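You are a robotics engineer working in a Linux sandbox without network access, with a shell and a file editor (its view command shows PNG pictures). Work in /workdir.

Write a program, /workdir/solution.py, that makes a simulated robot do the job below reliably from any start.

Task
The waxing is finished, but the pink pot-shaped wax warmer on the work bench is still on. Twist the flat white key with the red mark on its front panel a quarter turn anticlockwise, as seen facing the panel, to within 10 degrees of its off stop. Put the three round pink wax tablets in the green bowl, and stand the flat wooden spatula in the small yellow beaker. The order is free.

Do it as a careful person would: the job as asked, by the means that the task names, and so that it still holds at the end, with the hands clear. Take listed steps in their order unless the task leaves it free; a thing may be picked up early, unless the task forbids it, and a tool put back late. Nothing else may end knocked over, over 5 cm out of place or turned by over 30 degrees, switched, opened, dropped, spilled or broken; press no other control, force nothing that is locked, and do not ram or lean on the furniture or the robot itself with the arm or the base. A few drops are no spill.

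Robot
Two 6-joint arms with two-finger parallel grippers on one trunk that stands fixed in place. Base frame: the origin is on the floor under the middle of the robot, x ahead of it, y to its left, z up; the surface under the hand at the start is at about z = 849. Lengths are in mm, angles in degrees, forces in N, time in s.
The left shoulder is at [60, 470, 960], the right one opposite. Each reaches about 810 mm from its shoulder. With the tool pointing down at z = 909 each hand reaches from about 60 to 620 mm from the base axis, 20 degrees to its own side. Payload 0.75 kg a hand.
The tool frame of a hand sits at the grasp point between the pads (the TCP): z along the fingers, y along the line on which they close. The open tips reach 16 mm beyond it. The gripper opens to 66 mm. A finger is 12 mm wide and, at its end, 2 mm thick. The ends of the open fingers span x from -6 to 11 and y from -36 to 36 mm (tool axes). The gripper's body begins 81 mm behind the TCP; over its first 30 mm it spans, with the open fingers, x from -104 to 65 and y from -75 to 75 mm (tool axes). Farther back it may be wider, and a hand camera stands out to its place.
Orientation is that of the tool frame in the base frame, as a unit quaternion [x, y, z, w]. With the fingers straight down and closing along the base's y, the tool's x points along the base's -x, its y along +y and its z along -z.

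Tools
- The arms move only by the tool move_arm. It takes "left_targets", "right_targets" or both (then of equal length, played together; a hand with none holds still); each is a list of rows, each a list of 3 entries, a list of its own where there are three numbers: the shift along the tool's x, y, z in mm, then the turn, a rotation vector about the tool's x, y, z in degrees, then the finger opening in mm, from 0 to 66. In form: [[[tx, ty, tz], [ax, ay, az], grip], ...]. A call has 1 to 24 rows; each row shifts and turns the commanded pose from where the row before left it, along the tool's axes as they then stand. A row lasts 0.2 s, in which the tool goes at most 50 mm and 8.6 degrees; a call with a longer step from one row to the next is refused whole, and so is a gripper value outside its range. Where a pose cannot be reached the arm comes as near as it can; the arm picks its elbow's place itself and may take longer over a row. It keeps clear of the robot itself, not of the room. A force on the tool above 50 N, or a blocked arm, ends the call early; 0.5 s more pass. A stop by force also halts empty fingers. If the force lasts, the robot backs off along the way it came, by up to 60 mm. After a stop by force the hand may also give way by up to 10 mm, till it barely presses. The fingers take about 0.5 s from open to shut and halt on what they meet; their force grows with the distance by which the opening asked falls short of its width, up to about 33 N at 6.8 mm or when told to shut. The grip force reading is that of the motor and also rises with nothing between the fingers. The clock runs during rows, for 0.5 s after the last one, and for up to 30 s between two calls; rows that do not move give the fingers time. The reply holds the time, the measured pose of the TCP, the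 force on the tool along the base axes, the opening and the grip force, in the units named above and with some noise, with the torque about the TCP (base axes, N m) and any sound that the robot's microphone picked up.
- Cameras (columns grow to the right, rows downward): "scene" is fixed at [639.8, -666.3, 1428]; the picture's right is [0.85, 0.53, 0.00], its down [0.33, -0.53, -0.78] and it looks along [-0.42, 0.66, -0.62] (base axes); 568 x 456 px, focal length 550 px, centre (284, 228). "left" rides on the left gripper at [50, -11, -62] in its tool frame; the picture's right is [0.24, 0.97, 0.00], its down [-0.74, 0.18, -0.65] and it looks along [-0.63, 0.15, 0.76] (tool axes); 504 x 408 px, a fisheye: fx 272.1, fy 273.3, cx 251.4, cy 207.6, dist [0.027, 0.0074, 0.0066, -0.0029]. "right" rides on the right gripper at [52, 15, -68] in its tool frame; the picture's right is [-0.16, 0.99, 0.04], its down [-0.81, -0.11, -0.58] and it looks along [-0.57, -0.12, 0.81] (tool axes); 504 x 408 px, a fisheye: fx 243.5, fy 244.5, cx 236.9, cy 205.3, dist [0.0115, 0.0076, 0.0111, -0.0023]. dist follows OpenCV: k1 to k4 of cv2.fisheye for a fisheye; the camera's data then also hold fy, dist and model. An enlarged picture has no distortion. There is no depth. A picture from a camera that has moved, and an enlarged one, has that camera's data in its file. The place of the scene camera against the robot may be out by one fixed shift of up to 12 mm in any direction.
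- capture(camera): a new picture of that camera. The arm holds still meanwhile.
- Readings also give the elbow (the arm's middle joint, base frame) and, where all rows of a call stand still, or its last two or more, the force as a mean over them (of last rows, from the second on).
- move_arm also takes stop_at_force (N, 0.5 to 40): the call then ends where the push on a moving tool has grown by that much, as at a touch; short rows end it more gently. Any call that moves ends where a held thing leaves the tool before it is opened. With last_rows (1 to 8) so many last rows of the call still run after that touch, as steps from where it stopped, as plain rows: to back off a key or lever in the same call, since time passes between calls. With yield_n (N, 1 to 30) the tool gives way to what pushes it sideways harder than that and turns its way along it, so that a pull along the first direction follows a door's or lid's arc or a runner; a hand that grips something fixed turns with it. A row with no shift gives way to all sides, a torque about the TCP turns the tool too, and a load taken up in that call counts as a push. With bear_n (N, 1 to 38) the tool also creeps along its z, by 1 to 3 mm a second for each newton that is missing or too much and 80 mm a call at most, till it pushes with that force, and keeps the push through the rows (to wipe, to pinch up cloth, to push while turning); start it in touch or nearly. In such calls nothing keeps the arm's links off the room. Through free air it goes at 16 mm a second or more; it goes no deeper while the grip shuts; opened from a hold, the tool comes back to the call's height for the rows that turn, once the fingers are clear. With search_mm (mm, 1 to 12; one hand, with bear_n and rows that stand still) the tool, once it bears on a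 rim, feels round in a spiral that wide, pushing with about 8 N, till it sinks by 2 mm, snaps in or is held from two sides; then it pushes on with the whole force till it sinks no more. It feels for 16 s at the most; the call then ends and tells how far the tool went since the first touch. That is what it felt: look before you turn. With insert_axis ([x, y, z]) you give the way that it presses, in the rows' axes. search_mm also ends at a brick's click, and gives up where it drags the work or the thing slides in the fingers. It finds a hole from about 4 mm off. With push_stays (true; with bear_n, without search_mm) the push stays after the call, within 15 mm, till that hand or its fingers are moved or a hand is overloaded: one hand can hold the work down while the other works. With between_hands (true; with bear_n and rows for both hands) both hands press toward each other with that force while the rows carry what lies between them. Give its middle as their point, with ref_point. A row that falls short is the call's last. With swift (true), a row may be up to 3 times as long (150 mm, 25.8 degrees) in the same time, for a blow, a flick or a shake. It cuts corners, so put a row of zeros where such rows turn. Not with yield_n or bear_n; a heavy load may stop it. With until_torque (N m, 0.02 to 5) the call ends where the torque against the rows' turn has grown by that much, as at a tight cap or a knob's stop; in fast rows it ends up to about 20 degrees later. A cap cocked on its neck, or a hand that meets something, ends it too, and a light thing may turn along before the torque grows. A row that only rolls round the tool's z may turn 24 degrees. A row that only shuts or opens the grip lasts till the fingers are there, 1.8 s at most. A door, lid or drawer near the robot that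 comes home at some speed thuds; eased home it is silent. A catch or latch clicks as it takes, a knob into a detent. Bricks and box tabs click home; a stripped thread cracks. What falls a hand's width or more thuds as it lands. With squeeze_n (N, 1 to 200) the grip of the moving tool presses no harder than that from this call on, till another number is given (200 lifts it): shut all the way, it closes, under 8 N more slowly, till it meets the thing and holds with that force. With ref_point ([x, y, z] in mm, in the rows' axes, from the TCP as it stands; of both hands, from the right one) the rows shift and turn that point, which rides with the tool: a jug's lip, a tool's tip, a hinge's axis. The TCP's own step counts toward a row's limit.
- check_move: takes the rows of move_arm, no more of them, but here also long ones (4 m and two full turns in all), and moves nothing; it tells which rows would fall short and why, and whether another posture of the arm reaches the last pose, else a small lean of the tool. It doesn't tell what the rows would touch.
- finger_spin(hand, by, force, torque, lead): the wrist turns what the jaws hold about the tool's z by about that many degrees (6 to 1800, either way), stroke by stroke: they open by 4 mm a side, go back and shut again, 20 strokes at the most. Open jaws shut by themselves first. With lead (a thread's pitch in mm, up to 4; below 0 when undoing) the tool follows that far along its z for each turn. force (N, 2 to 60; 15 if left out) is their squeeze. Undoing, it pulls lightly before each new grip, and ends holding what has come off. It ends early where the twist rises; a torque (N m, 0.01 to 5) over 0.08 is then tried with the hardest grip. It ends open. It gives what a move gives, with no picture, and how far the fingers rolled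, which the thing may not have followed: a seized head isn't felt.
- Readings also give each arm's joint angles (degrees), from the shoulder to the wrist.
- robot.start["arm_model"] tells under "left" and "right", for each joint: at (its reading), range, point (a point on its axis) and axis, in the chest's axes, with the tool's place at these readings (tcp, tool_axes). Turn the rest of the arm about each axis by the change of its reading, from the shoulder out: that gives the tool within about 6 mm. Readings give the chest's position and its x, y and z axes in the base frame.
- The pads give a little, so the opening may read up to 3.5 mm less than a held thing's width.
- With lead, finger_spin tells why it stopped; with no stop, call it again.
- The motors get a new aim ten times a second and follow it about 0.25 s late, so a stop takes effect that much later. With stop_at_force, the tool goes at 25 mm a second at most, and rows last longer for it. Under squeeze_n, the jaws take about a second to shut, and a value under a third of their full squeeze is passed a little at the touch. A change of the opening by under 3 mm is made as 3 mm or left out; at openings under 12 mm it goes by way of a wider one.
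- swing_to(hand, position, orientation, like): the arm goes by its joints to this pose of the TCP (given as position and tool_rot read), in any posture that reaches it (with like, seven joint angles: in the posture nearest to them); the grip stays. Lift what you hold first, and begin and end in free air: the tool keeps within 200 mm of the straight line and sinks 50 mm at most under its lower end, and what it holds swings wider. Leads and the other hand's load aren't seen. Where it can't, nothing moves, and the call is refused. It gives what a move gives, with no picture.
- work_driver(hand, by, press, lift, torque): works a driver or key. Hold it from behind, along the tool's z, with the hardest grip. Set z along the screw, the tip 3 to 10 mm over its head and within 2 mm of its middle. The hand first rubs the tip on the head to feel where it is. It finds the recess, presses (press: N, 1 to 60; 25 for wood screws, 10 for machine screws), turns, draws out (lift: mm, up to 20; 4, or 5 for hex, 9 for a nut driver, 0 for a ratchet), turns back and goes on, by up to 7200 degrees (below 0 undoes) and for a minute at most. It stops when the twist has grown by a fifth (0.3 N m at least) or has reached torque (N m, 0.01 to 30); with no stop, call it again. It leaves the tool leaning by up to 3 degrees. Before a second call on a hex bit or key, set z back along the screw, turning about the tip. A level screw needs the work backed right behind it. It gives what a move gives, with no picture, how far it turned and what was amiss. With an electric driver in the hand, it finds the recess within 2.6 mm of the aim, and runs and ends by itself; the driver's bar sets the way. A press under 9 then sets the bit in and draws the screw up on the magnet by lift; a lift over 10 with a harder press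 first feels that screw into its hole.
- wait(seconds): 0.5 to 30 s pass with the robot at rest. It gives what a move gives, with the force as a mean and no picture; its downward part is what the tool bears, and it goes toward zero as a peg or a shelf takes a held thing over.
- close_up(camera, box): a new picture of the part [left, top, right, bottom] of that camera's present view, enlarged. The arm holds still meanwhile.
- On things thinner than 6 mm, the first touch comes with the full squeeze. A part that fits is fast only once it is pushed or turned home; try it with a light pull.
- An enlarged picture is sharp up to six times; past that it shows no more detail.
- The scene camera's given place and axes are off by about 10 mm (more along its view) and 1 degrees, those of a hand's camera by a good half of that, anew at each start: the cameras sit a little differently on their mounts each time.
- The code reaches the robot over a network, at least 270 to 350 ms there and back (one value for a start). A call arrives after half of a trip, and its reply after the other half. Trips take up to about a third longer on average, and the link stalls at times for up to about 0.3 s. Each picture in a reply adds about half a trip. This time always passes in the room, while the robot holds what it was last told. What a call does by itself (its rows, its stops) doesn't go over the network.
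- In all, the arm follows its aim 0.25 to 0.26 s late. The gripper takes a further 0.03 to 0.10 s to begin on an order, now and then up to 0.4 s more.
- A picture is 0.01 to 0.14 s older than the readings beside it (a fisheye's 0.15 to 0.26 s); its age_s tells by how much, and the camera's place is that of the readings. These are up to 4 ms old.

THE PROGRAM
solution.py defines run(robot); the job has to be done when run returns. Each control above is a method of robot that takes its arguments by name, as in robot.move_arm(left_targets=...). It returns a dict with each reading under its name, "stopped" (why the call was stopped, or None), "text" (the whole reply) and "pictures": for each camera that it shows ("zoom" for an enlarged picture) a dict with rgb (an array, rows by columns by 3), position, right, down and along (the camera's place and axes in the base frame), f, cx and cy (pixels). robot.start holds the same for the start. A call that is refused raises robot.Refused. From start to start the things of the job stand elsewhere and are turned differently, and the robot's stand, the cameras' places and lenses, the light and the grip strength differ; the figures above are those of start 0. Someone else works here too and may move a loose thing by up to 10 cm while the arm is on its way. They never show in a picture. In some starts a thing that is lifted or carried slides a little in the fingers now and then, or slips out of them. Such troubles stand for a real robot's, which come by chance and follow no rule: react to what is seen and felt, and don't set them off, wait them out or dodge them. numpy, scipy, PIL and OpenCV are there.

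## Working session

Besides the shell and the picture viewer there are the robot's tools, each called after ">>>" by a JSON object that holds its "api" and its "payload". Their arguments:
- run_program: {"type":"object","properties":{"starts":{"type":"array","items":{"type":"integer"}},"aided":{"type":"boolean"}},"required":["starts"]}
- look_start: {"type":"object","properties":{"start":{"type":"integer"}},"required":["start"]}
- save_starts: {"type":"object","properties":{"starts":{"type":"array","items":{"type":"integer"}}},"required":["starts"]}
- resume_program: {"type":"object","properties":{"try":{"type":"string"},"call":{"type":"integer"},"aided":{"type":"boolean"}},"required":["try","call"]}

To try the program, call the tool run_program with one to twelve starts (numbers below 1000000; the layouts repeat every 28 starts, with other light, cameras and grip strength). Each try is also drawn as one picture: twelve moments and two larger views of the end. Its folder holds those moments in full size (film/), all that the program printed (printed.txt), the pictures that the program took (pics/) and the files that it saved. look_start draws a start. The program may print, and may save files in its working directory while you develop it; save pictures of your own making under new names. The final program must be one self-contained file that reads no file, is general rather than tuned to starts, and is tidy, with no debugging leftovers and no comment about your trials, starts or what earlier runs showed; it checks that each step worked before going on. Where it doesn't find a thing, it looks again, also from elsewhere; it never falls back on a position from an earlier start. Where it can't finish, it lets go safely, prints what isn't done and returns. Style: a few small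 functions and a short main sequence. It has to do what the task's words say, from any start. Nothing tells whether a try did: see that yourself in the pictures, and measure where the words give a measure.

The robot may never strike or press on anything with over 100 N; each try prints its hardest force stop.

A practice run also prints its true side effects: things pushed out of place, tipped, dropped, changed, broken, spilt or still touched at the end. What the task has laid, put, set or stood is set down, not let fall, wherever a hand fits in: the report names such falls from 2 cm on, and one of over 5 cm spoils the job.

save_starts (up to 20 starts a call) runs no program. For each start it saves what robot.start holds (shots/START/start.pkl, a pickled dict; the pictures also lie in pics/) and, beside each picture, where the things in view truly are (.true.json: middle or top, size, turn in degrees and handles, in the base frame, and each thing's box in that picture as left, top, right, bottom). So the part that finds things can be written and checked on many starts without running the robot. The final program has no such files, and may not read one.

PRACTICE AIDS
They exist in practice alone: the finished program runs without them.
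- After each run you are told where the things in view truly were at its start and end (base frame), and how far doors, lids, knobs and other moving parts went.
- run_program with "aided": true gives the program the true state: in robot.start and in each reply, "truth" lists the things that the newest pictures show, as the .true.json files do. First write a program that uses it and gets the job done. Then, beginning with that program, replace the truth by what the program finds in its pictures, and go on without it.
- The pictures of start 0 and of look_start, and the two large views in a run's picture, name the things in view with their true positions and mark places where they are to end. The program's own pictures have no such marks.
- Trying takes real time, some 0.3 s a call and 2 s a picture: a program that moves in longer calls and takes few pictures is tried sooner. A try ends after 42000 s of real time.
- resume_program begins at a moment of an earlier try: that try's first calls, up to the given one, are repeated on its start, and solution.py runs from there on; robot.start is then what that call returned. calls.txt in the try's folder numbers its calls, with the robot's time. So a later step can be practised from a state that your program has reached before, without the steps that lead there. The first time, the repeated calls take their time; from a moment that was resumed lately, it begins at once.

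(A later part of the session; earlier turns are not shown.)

```bash
cd /workdir && sed -n 640,1000p dev/core.py; cat dev/tail.py dev/build.sh dev/ed.py dev/replay.py
```

```text
# ---------------------------------------------------------------- picking up and setting down

def grasps(arm, kind, place):
    """Ways to take a thing, as options whose poses are the one to look from and the one to grip at."""
    if kind is TABLET:
        holds = [(lean + abs(yaw) / 8, pose([0, 0, 7], turn("ZY", [arm.bearing(place) + yaw, 180 - lean])) @ pose([0, 0, 4]))
                 for yaw in range(-135, 136, 15) for lean in (0, 8, 16, 24)]
    else:
        holds = [(abs(lean - 12), pose(turn("z", end) @ [55, 0, PAD_HALF * np.sin(np.radians(lean))], turn("ZY", [end, 180 + lean])))
                 for end in (0, 180) for lean in (0, 6, 12, 20, 28, 36)]
        holds += [(cost + 15, hold @ pose([0, 0, 0], turn("z", 180))) for cost, hold in holds]
    tools = [(cost, place @ hold @ pose([-PAD_X, 0, -TIP_Z])) for cost, hold in holds]
    return [(cost, arm, [facing(tool, place[:3, 3], (-15, 0, 70 + kind.radius)), tool]) for cost, tool in tools]


def feel_bench(arm):
    """Go down in small steps until the fingertips rest on the bench."""
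    start = arm.tool()[2, 3]
    for depth in range(6, 16, 3):
        arm.glide(raised(arm.tool(), -6 if depth == 6 else -3), 2)
        note('   touch', depth, '%.1f' % (arm.tool()[2, 3] - start), arm.read('force'))
        if arm.tool()[2, 3] > start - depth + 4.5:
            return
    raise Setback("the fingertips do not meet the bench")


def pick_up(arm, bench, kind, place):
    """Take a thing off the bench, looking at it from above and once more from close by."""
    opening = kind.width + 15
    arm.grip = OPEN
    travel(arm, bench, choose(grasps(arm, kind, place), bench, opening, place)[1][0])
    check_place(arm, bench, kind, place, 30)
    hold = inv(place) @ choose(grasps(arm, kind, place), bench, opening, place)[1][1]
    travel(arm, bench, raised(place @ hold, 55))
    lower(arm, place @ hold, [35])
    check_place(arm, bench, kind, place, 6)
    choose([(0, arm, [place @ hold])], bench, opening, place)
    arm.grip = opening
    lower(arm, place @ hold, [20, 10, 4, 1 if kind is SPATULA else 0])
    if kind is SPATULA:
        feel_bench(arm)
    width = arm.set_grip(0, rows=4, squeeze_n=200)
    note('   width', width)
    if not -9 < width - kind.width < 4:
        arm.set_grip(opening)
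        raise Setback(f"the fingers have missed the {kind.name}")
    arm.load, arm.held, arm.origin = kind, inv(hold), place
    bench.things[kind] = [other for other in bench.things[kind] if other is not place]
    arm.glide(raised(arm.tool(), 40))


def let_go(arm):
    arm.load = None
    arm.set_grip(arm.read("width") + 4, rows=2)
    arm.set_grip(arm.grip + 6, rows=2)


def set_aside(arm, bench, toward, cost):
    """Lay the load on a free spot of the bench, between where it came from and another pose."""
    way = toward[:3, 3] - arm.origin[:3, 3]
    spots = [pose(part * way) @ arm.origin for part in np.linspace(0, 0.9, 19)]
    options = [(cost(spot), arm, [raised(spot @ inv(arm.held), 1)]) for spot in spots]
    goal, = choose(options, bench, arm.read("width") + 10)[1]
    travel(arm, bench, raised(goal, 45))
    lower(arm, goal, [20, 6, 0])
    bench.things[arm.load].insert(0, raised(goal @ arm.held, -1))
    let_go(arm)
    arm.glide(raised(goal, 45))


def fetch(arms, bench, kind, container):
    """Get a thing into the hand on the container's side; the other hand first brings it nearer if need be."""
    arm, helper = sorted(arms, key=lambda arm: norm(arm.shoulder - bench.the(container)[:3, 3]))
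    if arm.load is None:
        try:
            choose(grasps(arm, kind, bench.the(kind)), bench, kind.width + 15, bench.the(kind))
        except OutOfReach:
            park([arm], bench)
            pick_up(helper, bench, kind, bench.the(kind))
            set_aside(helper, bench, bench.the(container), lambda spot: max(norm(spot[:3, 3] - arm.shoulder), 560) / 2)
        park([helper], bench)
        pick_up(arm, bench, kind, bench.the(kind))
    return arm


def bring_over(arm, bench, kind, options):
    """Carry the load to a container and see where that stands now; give the view and the poses for putting it in."""
    place = bench.the(kind)
    for _ in range(4):
        tools = choose(options(arm, bench, place), bench, arm.read("width") + 10, place)[1]
        travel(arm, bench, tools[0])
        before = place.copy()
        view = check_place(arm, bench, kind, place, 110)
        if apart(before, place) < 15:
            return view, [place @ inv(before) @ tool for tool in tools]
    raise Setback(f"the {kind.name} does not stay in one place")


def crowding(arm, tool, kind, place):
    """By how much the hand's body comes nearer to a container than it should."""
    rim = apply(place, solid_points(kind))
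    return max(0, 18 - norm(apply(tool, arm.body_points())[:, None] - rim, axis=-1).min())


# ---------------------------------------------------------------- the tablets

def bowl_options(arm, bench, bowl):
    """Ways to lay the held tablet in the bowl: the first on its floor, the others side by side on that one."""
    offset, height = (0, 20, -20)[bench.stowed], BOWL_FLOOR + TABLET.height * (1.5 if bench.stowed else 0.5)
    level_lean, middle = np.degrees(np.arcsin(-arm.held[0, 2])), apply(arm.held, [0, 0, TABLET.height / 2])
    options = []
    for yaw, tilt in product(range(-120, 121, 15), (0, 8, -8, 16, -16)):
        heading = arm.bearing(bowl) + yaw
        spot = apply(bowl, turn("z", heading) @ [offset, 0, height + 2 + abs(tilt) / 3])
        goal = pose(spot, turn("ZY", [heading, 180 - level_lean - tilt])) @ pose(-middle)
        above = facing(pose(spot, turn("ZY", [heading, 180])), apply(bowl, [0, 0, BOWL.height]), (0, 80, 115))
        options.append((abs(yaw) / 4 + abs(tilt) + 4 * crowding(arm, goal, BOWL, bowl), arm, [above, goal]))
    return options


def stow_tablets(arms, bench):
    """put the wax tablets in the bowl"""
    while bench.stowed < TABLETS:
        arm = fetch(arms, bench, TABLET, BOWL)
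        view, (above, goal) = bring_over(arm, bench, BOWL, bowl_options)
        filling(bench, BOWL, view)
        lower(arm, goal, [80, 40, 15, 5, 0])
        check_inside(arm, bench, BOWL)
        let_go(arm)
        bench.stowed += 1
        arm.glide(raised(goal, 70))
        arm.glide(above)
        filling(bench, BOWL, check_place(arm, bench, BOWL, bench.the(BOWL), 25))


# ---------------------------------------------------------------- the spatula

def beaker_options(arm, bench, beaker):
    """Ways to stand the held spatula in the beaker, leaning away from the hand: look, start and end of the way in."""
    held = arm.held if arm.held[:3, 0] @ arm.held[:3, 3] < 0 else arm.held @ pose([0, 0, 0], turn("z", 180))
    options = []
    for yaw, lean in product(range(-150, 151, 15), (17, 24)):
        foot = [22 - 78 * np.tan(np.radians(lean)), 0, BEAKER_FLOOR + 3]
        frame = beaker @ pose([0, 0, 0], turn("z", arm.bearing(beaker) + yaw))
        goal = frame @ pose(foot, turn("y", lean - 90)) @ pose([SPATULA.radius, 0, -1.5]) @ inv(held)
        over = pose(frame[:3, :3] @ [-foot[0], 0, BEAKER.height + 18]) @ goal
        above = facing(frame @ inv(held), apply(beaker, [0, 0, BEAKER.height]), (0, 60, 140))
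        options.append((abs(yaw) / 10 + lean + 3 * crowding(arm, goal, BEAKER, beaker), arm, [above, over, goal]))
    return options


def stand_spatula(arms, bench):
    """stand the spatula in the beaker"""
    arm = fetch(arms, bench, SPATULA, BEAKER)
    view, (above, over, goal) = bring_over(arm, bench, BEAKER, beaker_options)
    filling(bench, BEAKER, view)
    travel(arm, bench, raised(over, 15))
    arm.look()
    lower(arm, over, [0, -12, -45])
    lower(arm, goal, [25, 10, 3, 0])
    check_inside(arm, bench, BEAKER)
    let_go(arm)
    arm.set_grip(45)
    bench.standing = True
    arm.glide(raised(arm.tool() @ pose([0, 0, -70]), 15))
    arm.grip = OPEN
    travel(arm, bench, above)
    filling(bench, BEAKER, check_place(arm, bench, BEAKER, bench.the(BEAKER), 25))


# ---------------------------------------------------------------- the key

def mark_rays(view, near):
    """Directions in which a close view shows the red mark: a small red patch with white all round it."""
    scale = view.focal[0] / norm(near - view.pose()[:3, 3])
    tone = np.log(cv2.GaussianBlur(view.rgb.astype(np.float32), (0, 0), 0.25 * scale) + 8)
    red = tone[..., 0] - tone[..., 1]
    stands_out = cv2.morphologyEx(red, cv2.MORPH_TOPHAT, np.ones((int(5 * scale),) * 2))
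    stands_out *= cv2.morphologyEx(tone[..., 1], cv2.MORPH_BLACKHAT, np.ones((int(5 * scale),) * 2)) > 0.2
    peak = cv2.GaussianBlur(stands_out, (0, 0), scale).argmax()
    _, patches = cv2.connectedComponents(np.uint8(stands_out >= 0.45 * stands_out.flat[peak]))
    pixels = np.argwhere(patches == patches.flat[peak])[:, ::-1]
    note('   mark', '%.2f %.1f' % (stands_out.flat[peak], len(pixels) / scale ** 2))
    if stands_out.flat[peak] < 0.4 or not 8 < len(pixels) / scale ** 2 < 70:
        raise Setback("the red mark on the key is not in sight")
    return view.rays(pixels) @ view.pose()[:3, :3].T


def key_grip(face, slope, swing, angle):
    """The tool's pose on the key when its mark points that far clockwise from off."""
    along = turn("ZY", [swing, slope])[:, 0]
    across = unit(np.cross(turn("x", angle)[:, 1], along))
    return face @ pose([6, 0, 0], np.column_stack([np.cross(across, along), across, along])) @ pose([0, 0, 3.5 - TIP_Z])


def plan_twist(arms, bench, face, angle, like=None):
    """The arm for the key, two poses to look from and the poses along the twist, best turned like a given pose."""
    options = []
    for arm, slope, swing in product(arms, range(25, 44, 3), range(-32, 33, 4)):
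        upright = key_grip(face, slope, swing, 90)
        looks = [facing(upright, face[:3, 3], at) for at in ((25, -22, 70), (-5, 15, 55))]
        twist = [key_grip(face, slope, swing, part) for part in np.linspace(angle, -KEY_PLAY, 5)]
        change = 0 if like is None else norm(spin_of(inv(like) @ upright))
        options.append((2 * np.hypot(slope, swing) + change, arm, looks + twist))
    arm, tools = choose(options, bench, 22, bench.the(WARMER))
    return arm, tools[:2], tools[2:]


def read_key(arm, face, looks):
    """From two close views: the pose of the key's face and how far the mark points clockwise from off."""
    eyes, sights = [], []
    for tool in looks:
        arm.grip = OPEN
        arm.swing(tool)
        view = arm.look_closely(face[:3, 3], 38)
        rays = mark_rays(view, face[:3, 3])
        eyes.append(view.pose()[:3, 3])
        sights.append(np.eye(3) - np.outer(*[unit(rays.mean(axis=0))] * 2))
    mark = np.linalg.solve(sum(sights), sum(sight @ eye for sight, eye in zip(sights, eyes)))
    if norm(sights[0] @ (mark - eyes[0])) > 2 or norm(mark - face[:3, 3]) > 35:
        raise Setback("the two views of the key do not agree")
    axis = face[:3, 0]
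    patch = apply(inv(face), eyes[-1] + rays * ((mark - eyes[-1]) @ axis / (rays @ axis))[:, None])
    _, left, up = np.linalg.svd(patch - patch.mean(axis=0), full_matrices=False)[2][0]
    angle = (np.degrees(np.arctan2(up, left)) + 25) % 180 - 25
    middle = mark - MARK_OFFSET * face[:3, :3] @ turn("x", angle)[:, 1]
    note('   key', middle, 'miss %.1f' % norm(sights[0] @ (mark - eyes[0])), 'angle %.1f' % angle, 'from guess', middle - face[:3, 3])
    return pose(middle, face[:3, :3]), angle


def twist_key(arm, twist, squeeze):
    """Take the key lightly, so that the warmer stays put, roll the wrist and swing the arm off to the side."""
    arm.grip = 24
    arm.swing(twist[0] @ pose([0, 0, -35]))
    E = [(inv(twist[0]) @ arm.tool())[:3, 3]]  # DEV
    for back in (22, 12, 5, 0):
        arm.glide(twist[0] @ pose([0, 0, -back]), 3 + back / 4)
        E.append((inv(twist[0]) @ arm.tool())[:3, 3])  # DEV
    note('   near', *E)
    gripped = arm.set_grip(0, rows=4, squeeze_n=squeeze) > 3
    note('   width', arm.read('width'), arm.read('gripper_force'))
    if gripped:
        arm.glide(arm.tool() @ inv(twist[0]) @ twist[-1], 5)
    note('   roll', (inv(twist[-1]) @ arm.tool())[:3, 3], spin_of(inv(twist[-1]) @ arm.tool()), arm.read('width'))
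    arm.robot.capture(camera=arm.name)  # DEV
    arm.set_grip(22 if gripped else 44)
    arm.follow(arm.angles() - np.outer(np.linspace(0, 4, 7), [np.sign(arm.shoulder[1]), 0, 0, 0, 0, 0]))


def switch_off(arms, bench):
    """switch the wax warmer off"""
    face = bench.the(WARMER) @ pose(KEY_FACE)
    arm, looks, _ = plan_twist(arms, bench, face, 90)
    park(arms, bench, but=arm)
    travel(arm, bench, raised(looks[0], 20))
    for squeeze in (7, 11, 20, None):
        face, angle = read_key(arm, face, looks)
        if angle < 6:
            return
        if squeeze:
            _, looks, twist = plan_twist([arm], bench, face, angle, like=looks[0])
            twist_key(arm, twist, squeeze)
    raise Setback(f"the key is still {angle:.0f} degrees from off")


# ---------------------------------------------------------------- the job

def draw_back(arms, bench):
    """Lift the hands straight up, clear of the things."""
    for arm in arms:
        rise = BEAKER.height + 20 - headroom(arm, bench, arm.tool())
        if rise > 0:
            arm.glide(raised(arm.tool(), rise))


def empty_hands(arms, bench):
    for arm in arms:
        if arm.load:
            set_aside(arm, bench, bench.the(WARMER), lambda spot: apart(spot, arm.origin) / 10)


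def attempt(steps, arms, bench):
    """Take the steps in turn; tell whether all of them worked."""
    try:
        for step in steps:
            note(step.__name__)
            step(arms, bench)
        return True
    except (Setback, arms[0].robot.Refused) as trouble:
        print(f"Setback: {trouble}")
        return False


def main(robot):
    arms = [Arm(robot, "left"), Arm(robot, "right")]
    robot.arms = arms  # DEV
    bench = first_look(arms)
    for job in (stow_tablets, switch_off, stand_spatula):
        tries = [[job]] + [[draw_back, look_round, job]] * RETRIES
        if not any(attempt(steps, arms, bench) for steps in tries):
            print(f"Not done: {job.__doc__}.")
            attempt([draw_back, empty_hands], arms, bench)
    attempt([park], arms, bench)


# ---- development wrapper
import pickle, time as _time
np.set_printoptions(precision=1, suppress=True, linewidth=200)
_R = [None]
_F = []
def note(*a):
    if not _F: _F.append(open('notes.txt', 'w'))
    print('[%d]' % (len(_R[0].log) - 1), *a, file=_F[0], flush=True)
class Logged:
    def __init__(s, robot): s.r = robot; s.start = robot.start; s.Refused = robot.Refused; s.seen = []; s.log = [('start', {}, robot.start)]
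    def __getattr__(s, n):
        def f(**kw):
            o = getattr(s.r, n)(**kw); s.log.append((n, kw, o))
            x = {a: b for a, b in o.items() if not a.startswith(('left_', 'right_', 'chest', 'text', 'truth', 'time', 'pict', 'taken')) and 'allow' not in a and b}
            if x and n != 'close_up': note('  !!', n, x)
            for th in o.get('truth') or [] if n != 'move_arm' else []:
                if 'centre' not in th: continue
                key = (th['name'], tuple(th['centre']), th.get('yaw'), th.get('tilt'), th.get('now'))
                old = [k for k in s.seen if k[0] == key[0]]
                if not any(np.abs(np.subtract(k[1], key[1])).max() < 3 and abs((k[2] or 0) - (key[2] or 0)) < 3 and k[4] == key[4] for k in old):
                    s.seen.append(key)
                    if len(s.log) > 54 and (old or len(s.log) < 0):
                        held = [('inhand', apply(inv(a.tool()), th['centre']) - apply(a.held, [0, 0, a.load.height / 2]), 'tilt %.0f' % np.degrees(np.arccos((a.tool() @ a.held)[2, 2]))) for a in s.arms if a.load and a.load.name in th['name']]
                        note('  TRUE', *key, *(held[0] if held else ()))
            return o
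        return f
_print = print
def print(*a, **k):
    _print(*a, **k)
    if 'file' not in k: note('PRINT', *a)
_main = globals().get('main') or run
def run(robot):
    r = _R[0] = Logged(robot)
    try: _main(r)
    finally:
        note('cpu %.0f' % _time.process_time())
        pickle.dump([(n, kw, dict(o, text='', pictures={c: {k: v for k, v in p.items() if k != 'rgb'} for c, p in o.get('pictures', {}).items()})) for n, kw, o in r.log], open('log.pkl', 'wb'))
cd /workdir; cat dev/core.py dev/tail.py > solution.py; python3 -c "import solution"
s=open('/workdir/dev/core.py').read()
def rep(a,b,n=1):
    global s
    assert s.count(a)>=1,a
    s=s.replace(a,b) if n==0 else s.replace(a,b,n)
def between(a,b,new):
    global s
    i=s.index(a);j=s.index(b,i) if b else len(s)
    s=s[:i]+new+s[j:]
def save(): open('/workdir/dev/core.py','w').write(s)
"""replay a logged run through the present core: python3 dev/replay.py RUN"""
import sys,pickle,types
class End(BaseException): pass
def load(run):
    import glob,cv2,os
    L=pickle.load(open(run+'/log.pkl','rb'));F=sorted(glob.glob(run+'/pics/*.png'),key=lambda f:int(os.path.basename(f).split('_')[0]))
    for n,kw,o in L:
        for c,p in o.get('pictures',{}).items():
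            if 'rgb' not in p:
                f=next(f for f in F if f.endswith(c+'.png'));F.remove(f);p['rgb']=cv2.imread(f)[...,::-1].copy();p['file']=f
    return L
class Fake:
    is_replay_=True
    class Refused(Exception): pass
    def __init__(s,run): s.L=load(run);s.start=s.L[0][2];s.i=0
    def nxt(s,n):
        s.i+=1
        if s.i>=len(s.L) or s.L[s.i][0]!=n: raise End(f'diverged at {s.i}: {n}')
        return s.L[s.i][2]
    def move_arm(s,**k): return s.nxt('move_arm')
    def capture(s,**k): return s.nxt('capture')
    def close_up(s,**k): return s.nxt('close_up')
def core(quiet=False):
    m=types.ModuleType('core');import numpy as np
    np.set_printoptions(precision=1,suppress=True,linewidth=200)
    exec(compile(open('/workdir/dev/core.py').read(),'/workdir/dev/core.py','exec'),m.__dict__)
    m.note=(lambda *a:None) if quiet else print
    return m
def views(m,run):
    """arms and all hand views (with .call) of a logged run, calibrated on the first 8 of each arm"""
    f=Fake(run);arms={n:m.Arm(f,n) for n in('left','right')};V=[]
    for i,(n,kw,o) in enumerate(f.L):
        if n=='move_arm':
            for a in arms.values(): a.reading=o
        elif n in('capture','close_up') and kw['camera']!='scene':
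            v=m.View(arms[kw['camera']],list(o['pictures'].values())[0]);v.call=i;v.reading=v.arm.reading;V.append(v)
    arms=list(arms.values());S=[v for a in arms for v in [w for w in V if w.arm is a][:8]]
    m.calibrate(arms,S)
    return arms,S,V,f.L
def survey(m,run):
    """arms and survey views from the pictures alone"""
    import glob,json,cv2,re
    class R: start=pickle.load(open('/workdir/shots/%s/start.pkl'%re.search(r'start(\d+)',run)[1],'rb'))
    arms=[m.Arm(R,n) for n in('left','right')];S=[]
    for a in arms:
        for f in sorted(glob.glob(run+'/pics/*_%s.png'%a.name))[1:9]:
            p=json.load(open(f[:-3]+'json'));p['rgb']=cv2.imread(f)[...,::-1].copy();S.append(m.View(a,p))
    m.calibrate(arms,S);return arms,S,R.start
if __name__=='__main__':
    m=core();f=Fake(sys.argv[1]);m.note=lambda *a:print('[%d]'%f.i,*a)
    try: (getattr(m,'main',None) or m.run)(f)
    except End as e: print(e)
```

```bash
cd /workdir && ls runs && cat runs/008_start2/notes.txt | cut -c1-220
```

```text
003_start7
004_start1
004_start2
004_start7
006_start0
007_start0
007_start1
007_start2
007_start3
008_start10
008_start2
008_start5
009_start10
009_start13
009_start26
009_start4
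[52] level 854.3666766234439 [ 0.5 -0.3  0.1 -2.2 -1.2  1.1 -0.2  3.8 -0.3 -8.7  5.4 -2.8] [-1.3  0.  -0.3  4.1 -0.6  1.6  0.2 -3.8  0.3  3.  -6.4  6.3]
[52]    find wax warmer 0.71 [632.4  65.5 854.4] 3.8
[52]    find wax tablet 0.89 [539.3 183.3 854.4] 0.0
[52]    find wax tablet 0.89 [398.3  26.6 854.4] 0.0
[52]    find wax tablet 0.81 [311.3 150.4 854.4] 0.0
[52]    find bowl 0.80 [344.9 318.8 854.4] 0.0
[52]    find beaker 0.77 [ 398.9 -245.7  854.4] 0.0
[52]    find spatula 1.00 [521.4 -46.2 854.4] 166.1
[52] stow_tablets
[52]    choose 8 left slack 17 gap 26 [-31.9  60.4  37.3   2.2  83.8  43.4] [   0.   -0. -100.]
[52]    choose 8 left slack 17 gap 26 [-31.9  60.4  37.3   2.2  83.8  43.4] [   0.   -0. -100.]
[55]    find bowl 0.00 [234.9 208.8 854.4] 0.0
[55]    find wax tablet 1.00 [541.1 185.4 854.4] 0.0
[55]    choose 9 left slack 17 gap 24 [-31.6  60.6  37.    2.2  83.9  43.4] [   0.   -0. -100.]
[57]    lower [35] [ 2.2 -0.8 39.7] [-0.6 -0.3 -0.1] [5.5, -3.3, 6.4]
[59]    find bowl 0.00 [234.9 208.8 854.4] 0.0
[59]    find wax tablet 1.00 [541.1 185.4 854.4] 0.0
[59]    choose 2 left slack 18 gap 24 [-31.6  60.6  37.    2.2  83.9  43.4] [   0.   -0. -100.]
[63]    lower [20, 10, 4, 0] [ 0.4 -0.2 -0.5] [0.  0.2 0.1] [16.5, -8.9, 8.2]
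[64]    width 37.4
[65]    choose 0 left slack 35 gap 40 [-29.   15.7 109.4   2.2  56.3  -1.7] [   0.   -0. -100.]
[68]   TRUE wax tablet (346.0, 315.0, 1017.0) 166.0 1 None inhand [ 0.8 -2.4 -2.5] tilt 1
[68]    find bowl 0.71 [346.5 318.3 854.4] 0.0
[68]    filling bowl 0 3404
[71]    lower [65, 35, 18] [ 0.6  1.5 18.3] [-0.2  0.3  0.3] [1.7, -2.1, 6.5]
[73]    lower [8, 0] [-0.  -0.1 -0.3] [ 0.  -0.1  0.2] [3.0, -0.7, 6.2]
[75]   TRUE wax tablet (343.0, 316.0, 872.0) 166.0 1 None inhand [ 1.9 -3.7 -2. ] tilt 0
[81]   TRUE wax tablet (344.0, 316.0, 865.0) 166.0 0 None
[81]    find bowl 1.00 [345.5 318.7 854.4] 0.0
[81]    filling bowl 642 578
[81]    choose 2 left slack 18 gap 62 [-53.4  60.7  36.7   2.2  84.   -1.4] [   0.   -0. -100.]
[81]    choose 2 left slack 18 gap 62 [-53.4  60.7  36.7   2.2  84.   -1.4] [   0.   -0. -100.]
[84]    find beaker 0.10 [ 461.4 -136.2  854.4] 0.0
[84]    find wax tablet 1.00 [398.9  29.1 854.4] 0.0
[84]    choose 1 left slack 19 gap 64 [-53.2  60.2  37.7   2.2  83.6  -1.4] [   0.   -0. -100.]
[86]    lower [35] [ 0.4 -3.7 39. ] [ 0.1 -0.9  0.1] [4.3, -6.6, 6.8]
[88]    find beaker 0.00 [ 288.9 -355.7  854.4] 0.0
[88]    find wax tablet 1.00 [398.7  28.4 854.4] 0.0
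[88]    choose 1 left slack 19 gap 64 [-53.2  60.4  37.4   2.2  83.7  -1.4] [   0.   -0. -100.]
[92]    lower [20, 10, 4, 0] [-0.2  0.3  1. ] [ 0.1 -0.   0. ] [-0.3, -1.1, 4.4]
[93]    width 37.2
[94]    choose 0 left slack 35 gap 39 [-29.   17.9 103.6   2.2  60.   -1.7] [   0.   -0. -100.]
[97]   TRUE wax tablet (346.0, 313.0, 1011.0) -86.0 2 None inhand [ 1.8 -3.  -0.2] tilt 2
[97]    find bowl 0.71 [345.9 319.  854.4] 0.0
[97]    filling bowl 630 3403
[100]    lower [65, 35, 18] [-0.8 -0.4 17.9] [ 0.1  0.1 -0. ] [2.9, -1.2, 6.4]
[102]    lower [8, 0] [0.6 0.1 0.1] [-0.   0.2  0.3] [2.8, -3.1, 6.3]
[104]   TRUE wax tablet (362.0, 308.0, 884.0) -86.0 0 None inhand [ 2.1 -2.6 -0.1] tilt 0
[110]   TRUE wax tablet (363.0, 307.0, 876.0) -89.0 44 None
[110]    find bowl 1.00 [347.  319.  854.4] 0.0
[110]    filling bowl 1114 610
[110]    choose 0 left slack 46 gap 50 [-52.6  30.4  90.1   2.2  60.9  -1.5] [   0.   -0. -100.]
[110]    choose 0 left slack 46 gap 50 [-52.6  30.4  90.1   2.2  60.9  -1.5] [   0.   -0. -100.]
[113]    find bowl 0.45 [332.  306.6 854.4] 0.0
[113]    find wax tablet 1.00 [310.8 152.  854.4] 0.0
[113]    choose 0 left slack 46 gap 48 [-52.6  30.1  90.5   2.2  60.8  -1.5] [   0.   -0. -100.]
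[115]    lower [35] [ 3.  -3.  37.8] [ 0.2 -0.7  0.2] [1.2, -3.3, 6.3]
[117]   TRUE wax tablet (355.0, 114.0, 861.0) 54.0 0 None
[117]    find bowl 0.02 [257.  211.5 854.4] 0.0
[117]    find wax tablet 0.00 [309.8 151.  854.4] 0.0
[117] PRINT Setback: the wax tablet is not where it was seen
[117] draw_back
[118] look_round
[144]    find wax warmer 0.64 [632.5  63.9 854.4] 4.9
[144]    find wax tablet 0.91 [357.9 115.2 854.4] 0.0
[144]    find wax tablet 0.64 [350.7 317.5 854.4] 0.0
[144]    find wax tablet 0.60 [ 639.8 -522.   854.4] 0.0
[144]    find bowl 0.79 [346.7 318.9 854.4] 0.0
[144]    find beaker 0.80 [ 399.  -246.5  854.4] 0.0
[144]    find spatula 1.00 [521.1 -46.3 854.4] 166.0
[144] stow_tablets
[144]    choose 0 left slack 39 gap 73 [-50.8  39.9  74.4   2.2  67.2  -1.4] [   0.   -0. -100.]
[144]    choose 0 left slack 39 gap 73 [-50.8  39.9  74.4   2.2  67.2  -1.4] [   0.   -0. -100.]
[147]    find bowl 0.05 [325.9 291.  854.4] 0.0
[147]    find wax tablet 1.00 [357.8 117.2 854.4] 0.0
[147]    choose 0 left slack 39 gap 73 [-50.6  39.7  74.8   2.2  67.   -1.4] [   0.   -0. -100.]
[149]    lower [35] [ 0.3 -4.4 41.4] [ 0.1 -0.8  0.5] [2.5, -3.9, 6.9]
[151]    find bowl 0.00 [236.7 208.9 854.4] 0.0
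[151]    find wax tablet 1.00 [357.8 116.2 854.4] 0.0
[151]    choose 0 left slack 39 gap 73 [-50.7  39.8  74.6   2.2  67.1  -1.5] [   0.   -0. -100.]
[155]    lower [20, 10, 4, 0] [ 0.4  0.3 -0.1] [-0.   0.1 -0.3] [0.7, 0.5, 4.7]
[156]    width 37.4
[157]    choose 0 left slack 35 gap 48 [-28.9  11.  112.4   2.2  58.   -1.8] [   0.   -0. -100.]
[160]   TRUE wax tablet (348.0, 312.0, 1014.0) 76.0 2 None inhand [ 1.  -2.5 -1.1] tilt 2
[160]    find bowl 0.76 [348.4 319.5 854.4] 0.0
[160]    filling bowl 772 3325
[163]    lower [65, 35, 18] [ 0.9  1.1 17.8] [-0.1 -0.4  0. ] [1.6, -1.0, 6.7]
[165]    lower [8, 0] [-0.1  0.3 -0.2] [-0.1  0.3 -0.2] [2.3, -1.8, 5.8]
[167]   TRUE wax tablet (327.0, 328.0, 884.0) 76.0 0 None inhand [ 1.6 -2.7 -0.8] tilt 0
[173]   TRUE wax tablet (325.0, 328.0, 874.0) 74.0 37 None
[173]    find bowl 1.00 [347.3 318.9 854.4] 0.0
[173]    filling bowl 1620 713
[173] switch_off
[173]    choose 143 right slack 2 gap 9 [ 49.8  77.1  17.7 -37.9  32.1 -51.6] [ 75.8  41.9 -50. ]
[179]    mark 0.95 23.8
[182]    mark 1.08 19.1
[182]    key [615.6  59.9 899.4] miss 0.0 angle 89.9 from guess [ 5.1 -2.1  1.1]
[182]    choose 180 right slack 4 gap 3 [ 49.6  74.9  25.2 -52.   24.6 -40.2] [ 79.3  43.8 -42.3]
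[187]    near [ 1.4  4.  -0.4] [-0.5  0.1 -0.1] [-16.2, -20.8, 5.5]
[188]    width 13.0 6.7
[189]   !! move_arm {'heard': 'click'}
[189]    roll [ 0.2 -0.2  1.4] [0.1 0.  1. ] [0.6, 1.0, 2.1] 0.21 12.5
[194]   TRUE wax warmer dial (609.0, 46.0, 899.0) None None 0.0
[194]   TRUE wax warmer (703.0, 69.0, 907.0) -76.0 0 None
[194]    mark 0.97 40.8
[197]    mark 0.80 31.3
[197]    key [600.   43.9 898.4] miss 0.1 angle -0.9 from guess [-15.6 -16.   -1. ]
[197] stand_spatula
[197]    choose 27 right slack 20 gap 19 [ 60.3  59.2  47.8 -41.9  67.3 -95.2] [ 57.  -14.2 -80.9]
[197]    choose 27 right slack 20 gap 19 [ 60.3  59.2  47.8 -41.9  67.3 -95.2] [ 57.  -14.2 -80.9]
[201]    find beaker 0.30 [ 406.4 -173.8  854.4] 0.0
[201]    find spatula 1.00 [522.5 -46.4 854.4] 166.3
[201]    choose 26 right slack 20 gap 19 [ 60.2  59.1  47.9 -41.9  67.  -95.5] [ 57.1 -13.9 -80.9]
[203]    lower [35] [ 1.1 -0.7 34.2] [ 0.5 -0.   0.3] [1.1, 3.9, 5.5]
[205]    find beaker 0.00 [ 289.  -356.5  854.4] 0.0
[205]    find spatula 1.00 [521.8 -46.8 854.4] 166.3
[205]    choose 2 right slack 20 gap 19 [ 60.2  59.   48.3 -41.9  66.9 -95.4] [ 57.1 -13.9 -80.9]
[209]    lower [20, 10, 4, 1] [-0.4  0.4  2.1] [ 0.1  0.  -0.1] [2.1, 2.6, 4.6]
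[210]    touch [456.9 -30.3 869.3] [2.1, 5.6, 6.0]
[211]    touch [457.  -30.1 869.2] [3.4, 9.7, 7.9]
[212]    touch [457.1 -29.9 869.2] [-0.5, 1.0, 8.3]
[213]    touch [457.1 -29.9 869.1] [1.4, 6.2, 11.3]
[214]    touch [457.3 -29.1 869. ] [2.1, 11.9, 13.5]
[215]    width 17.2
[216]    choose 30 right slack 16 gap 108 [ 48.   25.   80.2 -40.1  86.5 107.9] [ 33.1 -50.3 -79.9]
[219]   !! move_arm {'right hand out of reach, approached as far as the arm can': 'row 6 (row 6: joint 5 at its end (1 is at the shoulder); short by 8.0 mm and 5.0 degrees)'}
[222]   TRUE wooden spatula (376.0, -293.0, 1123.0) 150.0 18 None inhand [ 2.6 -1.6  1.8] tilt 18
[222]    find beaker 1.00 [ 399.7 -245.5  854.4] 0.0
[222]    filling beaker 271 807
[225]   TRUE wooden spatula (406.0, -259.0, 1049.0) 121.0 74 None inhand [ 1.9 -2.8 -0.5] tilt 74
[228]    lower [0, -12, -45] [ -0.1  -1.8 -44.5] [-0.3  0.1  0.1] [8.5, 12.6, 3.9]
[232]    lower [25, 10, 3, 0] [0.3 1.4 0.7] [ 0.2 -0.  -0. ] [1.3, 1.9, 5.7]
[234]   TRUE wooden spatula (408.0, -260.0, 933.0) 120.0 73 None inhand [ 2.4 -1.9 -1. ] tilt 73
[241]   TRUE wooden spatula (407.0, -259.0, 923.0) 124.0 58 None
[241]   TRUE heated roller (647.0, -575.0, 884.0) -84.0 0 None
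[241]    find beaker 0.80 [ 398.6 -246.1  854.4] 0.0
[241]    filling beaker 331 59
[241] park
[242] cpu 33
```

View /workdir/start0/pics/000_scene.png

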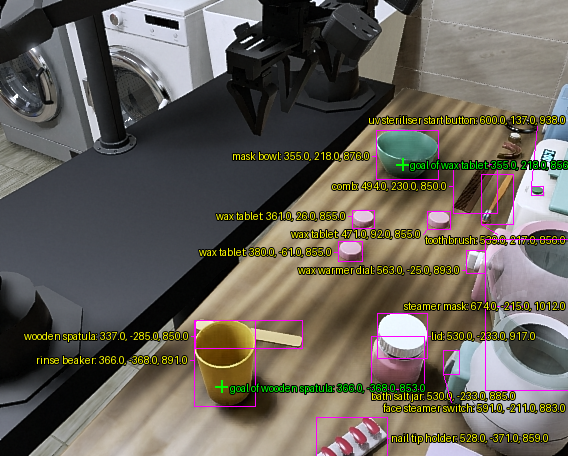

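```bash
cd /workdir && cat runs/009_start10/printed.txt | head -30; grep -v "find b\|choose" runs/009_start10/notes.txt | cut -c1-200 | head -150
```

```text
Setback: the wax tablet is not in the bowl
Setback: the wax tablet is not in the bowl
Setback: the wax tablet is not in the bowl
Setback: the wax tablet is not in the bowl
Setback: the wax tablet is not in the bowl
Not done: put the wax tablets in the bowl.
Setback: the left arm was stopped: stopped in row 7 (left hand): the held thing left the tool; the commanded pose is now the measured one
Setback: no wax warmer is in sight
Setback: the left arm was stopped: stopped in row 7 (left hand): the held thing left the tool; the commanded pose is now the measured one
[52] level 850.4789785282394 [ 0.5 -0.   0.3 -1.5 -0.8 -0.4  0.3 -0.2  1.3 -1.4  0.9  4.4] [  0.8  -0.4   0.5  -2.2  -1.6  -1.6  -0.3   0.2  -1.3   1.7  -1.2 -15. ]
[52]    find wax warmer 0.54 [661.4 102.8 850.5] -10.9
[52]    find wax tablet 0.83 [403.4 176.7 850.5] 0.0
[52]    find wax tablet 0.81 [483.5 183.4 850.5] 0.0
[52]    find wax tablet 0.72 [494.9  60.3 850.5] 0.0
[52]    find spatula 1.00 [375.6   5.7 850.5] 16.5
[52] stow_tablets
[55]    find wax tablet 1.00 [403.9 179.  850.5] 0.0
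[57]    lower [35] [ 2.6 -2.7  4.4] [1.7, -1.9, 6.3]
[59]    find wax tablet 1.00 [404.3 178.8 850.5] 0.0
[63]    lower [20, 10, 4, 0] [-0.  -0.8 -0.3] [ 0.4 -0.   0.4] [ 0.1 -0.2 -0.4] [ 0.1  0.2 -0.5] [-0.2, -0.2, 5.4]
[64]    width 37.3
[68]   TRUE wax tablet (371.0, 238.0, 1017.0) -101.0 1 None inhand [ 0.1  0.7 -2.1] tilt 1
[68]    filling bowl 0 0
[73]    lower [80, 40, 15, 5, 0] [-1.7  0.1  4. ] [-0.   0.4 -0.2] [0.5 1.1 0.3] [0.4 0.  0.4] [ 0.3 -0.1 -0.3] [3.1, -1.2, 7.3]
[75]   TRUE wax tablet (407.0, 315.0, 867.0) -101.0 1 None inhand [-1.   0.5 -1.3] tilt 0
[75]    inside 14 6
[81]   TRUE wax tablet (407.0, 315.0, 860.0) -101.0 0 None
[81]    filling bowl 761 180
[84]    find wax tablet 1.00 [484.1 184.6 850.5] 0.0
[86]    lower [35] [ 3.3 -2.6  4.8] [2.5, -3.2, 5.8]
[88]    find wax tablet 1.00 [484.1 184.5 850.5] 0.0
[92]    lower [20, 10, 4, 0] [ 0.5 -0.2  1. ] [ 0.8  0.5 -0.4] [0.8 1.1 0. ] [-0.3 -0.1 -0.1] [-0.2, 0.3, 5.0]
[93]    width 36.0
[97]   TRUE wax tablet (375.0, 241.0, 1016.0) -138.0 1 None inhand [-0.1  0.7  0.4] tilt 1
[97]    filling bowl 767 20
[102]    lower [80, 40, 15, 5, 0] [-3.8 -0.9  5.6] [ 0.4 -0.4 -0.6] [ 0.2  0.2 -0.2] [ 1.1  0.8 -0.1] [ 0.2  0.3 -0.6] [2.6, -0.4, 6.4]
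[104]   TRUE wax tablet (424.0, 307.0, 877.0) -138.0 0 None inhand [-0.6  0.1  1.1] tilt 0
[104]    inside 3 16
[104] PRINT Setback: the wax tablet is not in the bowl
[104] draw_back
[105] look_round
[108]   TRUE wax tablet (218.0, 80.0, 1065.0) -139.0 4 None inhand [0.8 0.1 1. ] tilt 5
[111]   TRUE wax tablet (386.0, 138.0, 1058.0) -104.0 8 None inhand [0.1 1.7 0.3] tilt 7
[114]   TRUE wax tablet (397.0, 300.0, 1067.0) -153.0 10 None inhand [ 0.5 -0.4  0.7] tilt 10
[117]   TRUE wax tablet (247.0, 333.0, 1090.0) -114.0 2 None inhand [-0.2  1.2  1.2] tilt 1
[121]   TRUE wax tablet (266.0, 433.0, 1102.0) -113.0 1 None inhand [-0.9  1.4  1.2] tilt 0
[131]    find wax warmer 0.52 [663.1 101.1 850.5] -9.3
[131]    find wax tablet 0.85 [494.8  59.6 850.5] 0.0
[131]    find wax tablet 0.85 [408.6 314.2 850.5] 0.0
[131]    find wax tablet 0.54 [ 542.  -473.8  850.5] 0.0
[131]    find spatula 1.00 [375.6   5.8 850.5] 16.6
[131] stow_tablets
[134]   TRUE wax tablet (368.0, 245.0, 1011.0) -138.0 0 None inhand [0.  0.7 1. ] tilt 1
[134]    filling bowl 782 416
[139]    lower [80, 40, 15, 5, 0] [ 1.1 -3.6  4.8] [ 0.9 -1.4  1.5] [ 0.   0.5 -1.6] [0.7 0.5 0.4] [ 0.6  1.  -0.6] [2.2, -0.4, 6.7]
[141]    inside 5 14
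[141] PRINT Setback: the wax tablet is not in the bowl
[141] draw_back
[142] look_round
[151]   TRUE wax tablet (400.0, 300.0, 1066.0) -154.0 10 None inhand [0.2 0.3 1.3] tilt 10
[154]   TRUE wax tablet (244.0, 332.0, 1089.0) -114.0 1 None inhand [0.1 1.8 1.7] tilt 1
[168]    find wax warmer 0.52 [662.9 100.2 850.5] -8.6
[168]    find wax tablet 0.86 [494.5  59.5 850.5] 0.0
[168]    find wax tablet 0.85 [408.5 314.2 850.5] 0.0
[168]    find wax tablet 0.56 [ 542.5 -473.5  850.5] 0.0
[168]    find spatula 1.00 [375.6   5.8 850.5] 16.6
[168] stow_tablets
[171]    filling bowl 772 446
[176]    lower [80, 40, 15, 5, 0] [ 0.8 -3.7  6.6] [ 0.5  0.3 -1.6] [ 1.3 -0.2 -0. ] [0.5 0.1 0.7] [-0.4 -0.3  0. ] [2.2, -1.4, 5.6]
[178]    inside 4 15
[178] PRINT Setback: the wax tablet is not in the bowl
[178] draw_back
[179] look_round
[188]   TRUE wax tablet (398.0, 299.0, 1063.0) -154.0 10 None inhand [-0.1  0.2  1.5] tilt 10
[205]    find wax warmer 0.55 [663.6 102.7 850.5] -9.6
[205]    find wax tablet 0.85 [494.8  59.7 850.5] 0.0
[205]    find wax tablet 0.84 [408.7 314.4 850.5] 0.0
[205]    find wax tablet 0.56 [ 542.5 -473.9  850.5] 0.0
[205]    find spatula 1.00 [375.6   5.8 850.5] 16.6
[205] stow_tablets
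[208]   TRUE wax tablet (367.0, 245.0, 1007.0) -139.0 1 None inhand [-0.1  0.5  1.5] tilt 1
[208]    filling bowl 781 604
[213]    lower [80, 40, 15, 5, 0] [ 1.7 -2.7  3. ] [ 2.  -0.5  1.3] [0.4 0.2 0.4] [-0.3  0.8 -0.8] [ 0.4 -0.7 -0.3] [2.4, -0.3, 6.9]
[215]    inside 4 16
[215] PRINT Setback: the wax tablet is not in the bowl
[215] draw_back
[216] look_round
[242]    find wax warmer 0.55 [663.5 101.2 850.5] -9.2
[242]    find wax tablet 0.85 [494.6  59.7 850.5] 0.0
[242]    find wax tablet 0.83 [408.8 314.2 850.5] 0.0
[242]    find wax tablet 0.56 [ 542.9 -473.4  850.5] 0.0
[242]    find spatula 1.00 [375.6   5.8 850.5] 16.5
[242] stow_tablets
[245]    filling bowl 777 505
[250]    lower [80, 40, 15, 5, 0] [ 2.6 -2.6  4.4] [-0.1 -0.6 -0.3] [-0.2 -0.   0.8] [ 0.2  0.1 -0.7] [ 0.7  0.6 -0.1] [2.0, -0.5, 6.6]
[252]    inside 4 16
[252] PRINT Setback: the wax tablet is not in the bowl
[252] PRINT Not done: put the wax tablets in the bowl.
[252] draw_back
[253] empty_hands
[257]    lower [20, 6, 0] [0.6 0.6 0.4] [ 0.9 -0.7 -0.5] [-0.3 -0.5 -0.3] [12.7, -9.5, 12.0]
[260] switch_off
[264]    mark 1.04 24.8
[267]    mark 0.90 20.4
[267]    key [647.2  98.3 893.7] miss 0.0 angle 90.0 from guess [ 5.4 -6.4 -0.8]
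[272]    near [  4.   -3.3 -34.5] [ -0.1   0.4 -21.2] [  0.1   0.5 -11.8] [ 0.1  0.4 -4.1] [ 0.2 -0.3 -0. ]
[273]    width 10.4 10.3
[274]    roll [ 9.8  2.1 -1.6] [-0.2  0.3  0.5] 6.7
[275]   TRUE wax warmer dial (666.0, 98.0, 894.0) None None 34.5
[275]   TRUE wax warmer (761.0, 86.0, 902.0) -98.0 0 None
[281]   TRUE wax warmer dial (669.0, 102.0, 894.0) None None 34.6
[281]   TRUE wax warmer (764.0, 87.0, 902.0) -99.0 0 None
[281]    mark 1.01 21.3
[284]    mark 0.94 18.5
[284]    key [658.2 104.3 893.2] miss 0.2 angle 34.8 from guess [11.   6.  -0.5]
[289]    near [  5.6   4.9 -32.2] [ -0.1  -0.1 -22.7] [ -0.5  -0.1 -10.8] [-1.9 -1.1 -4.9] [-1.5 -2.7 -2.6]
[290]    width 11.8 10.5
[291]   !! move_arm {'stopped': 'stopped in row 7 (left hand): the held thing left the tool; the commanded pose is now the measured one', 'stopped in row 7 (left hand)': 'the held thing left the tool;
[291] PRINT Setback: the left arm was stopped: stopped in row 7 (left hand): the held thing left the tool; the commanded pose is now the measured one
[291] draw_back
[292] look_round
[296]   TRUE wax warmer dial (681.0, 107.0, 894.0) None None 34.4
[319]    find wax warmer 0.39 [680.8  99.3 850.5] -8.6
[319]    find wax tablet 0.92 [483.5 181.6 850.5] 0.0
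[319]    find wax tablet 0.86 [408.5 314.4 850.5] 0.0
[319]    find wax tablet 0.81 [495.   59.7 850.5] 0.0
[319]    find spatula 1.00 [375.5   5.9 850.5] 16.6
[319] switch_off
[319] PRINT Setback: no wax warmer is in sight
[319] draw_back
[319] look_round
[345]    find wax warmer 0.42 [679.6  97.7 850.5] -6.3
[345]    find wax tablet 0.92 [483.6 181.7 850.5] 0.0
[345]    find wax tablet 0.86 [408.5 314.5 850.5] 0.0
[345]    find wax tablet 0.80 [495.   59.8 850.5] 0.0
[345]    find spatula 1.00 [375.3   5.9 850.5] 16.6
[345] switch_off
[350]   TRUE wax warmer (775.0, 87.0, 902.0) -102.0 0 None
[350]    mark 1.03 20.8
[353]    mark 0.90 16.8
[353]    key [671.2 109.6 892.9] miss 0.0 angle 35.8 from guess [13.5  9.6 -1.5]
[358]    near [  2.8  -1.2 -35.9] [ -0.7   2.3 -22.2] [  0.9  -2.  -10.9] [ 0.5  0.9 -6.2] [-0.2 -0.3  0.5]
[359]    width 12.5 6.0
[360]   !! move_arm {'stopped': 'stopped in row 7 (left hand): the held thing left the tool; the commanded pose is now the measured one', 'stopped in row 7 (left hand)': 'the held thing left the tool;
[360] PRINT Setback: the left arm was stopped: stopped in row 7 (left hand): the held thing left the tool; the commanded pose is now the measured one
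[360] draw_back
[361] look_round
[365]   TRUE wax warmer dial (696.0, 113.0, 894.0) None None 34.5
[388]    find wax warmer 0.45 [697.6 105.  850.5] -15.0
[388]    find wax tablet 0.92 [483.4 181.6 850.5] 0.0
[388]    find wax tablet 0.86 [408.5 314.5 850.5] 0.0
[388]    find wax tablet 0.81 [494.9  59.7 850.5] 0.0
[388]    find spatula 1.00 [375.4   5.8 850.5] 16.6
[388] switch_off
[393]   TRUE wax warmer (788.0, 87.0, 902.0) -106.0 0 None
[393]    mark 0.95 24.1
[396]    mark 0.87 21.3
[396]    key [684.9 116.8 893.2] miss 0.0 angle 34.3 from guess [ 8.6  6.2 -1.2]
[401]    near [  6.2   4.6 -34.5] [ -1.1   0.4 -23.7] [ -0.6   0.8 -12.3] [-1.4  0.8 -4.5] [ 0.4 -0.3  1.2]
```

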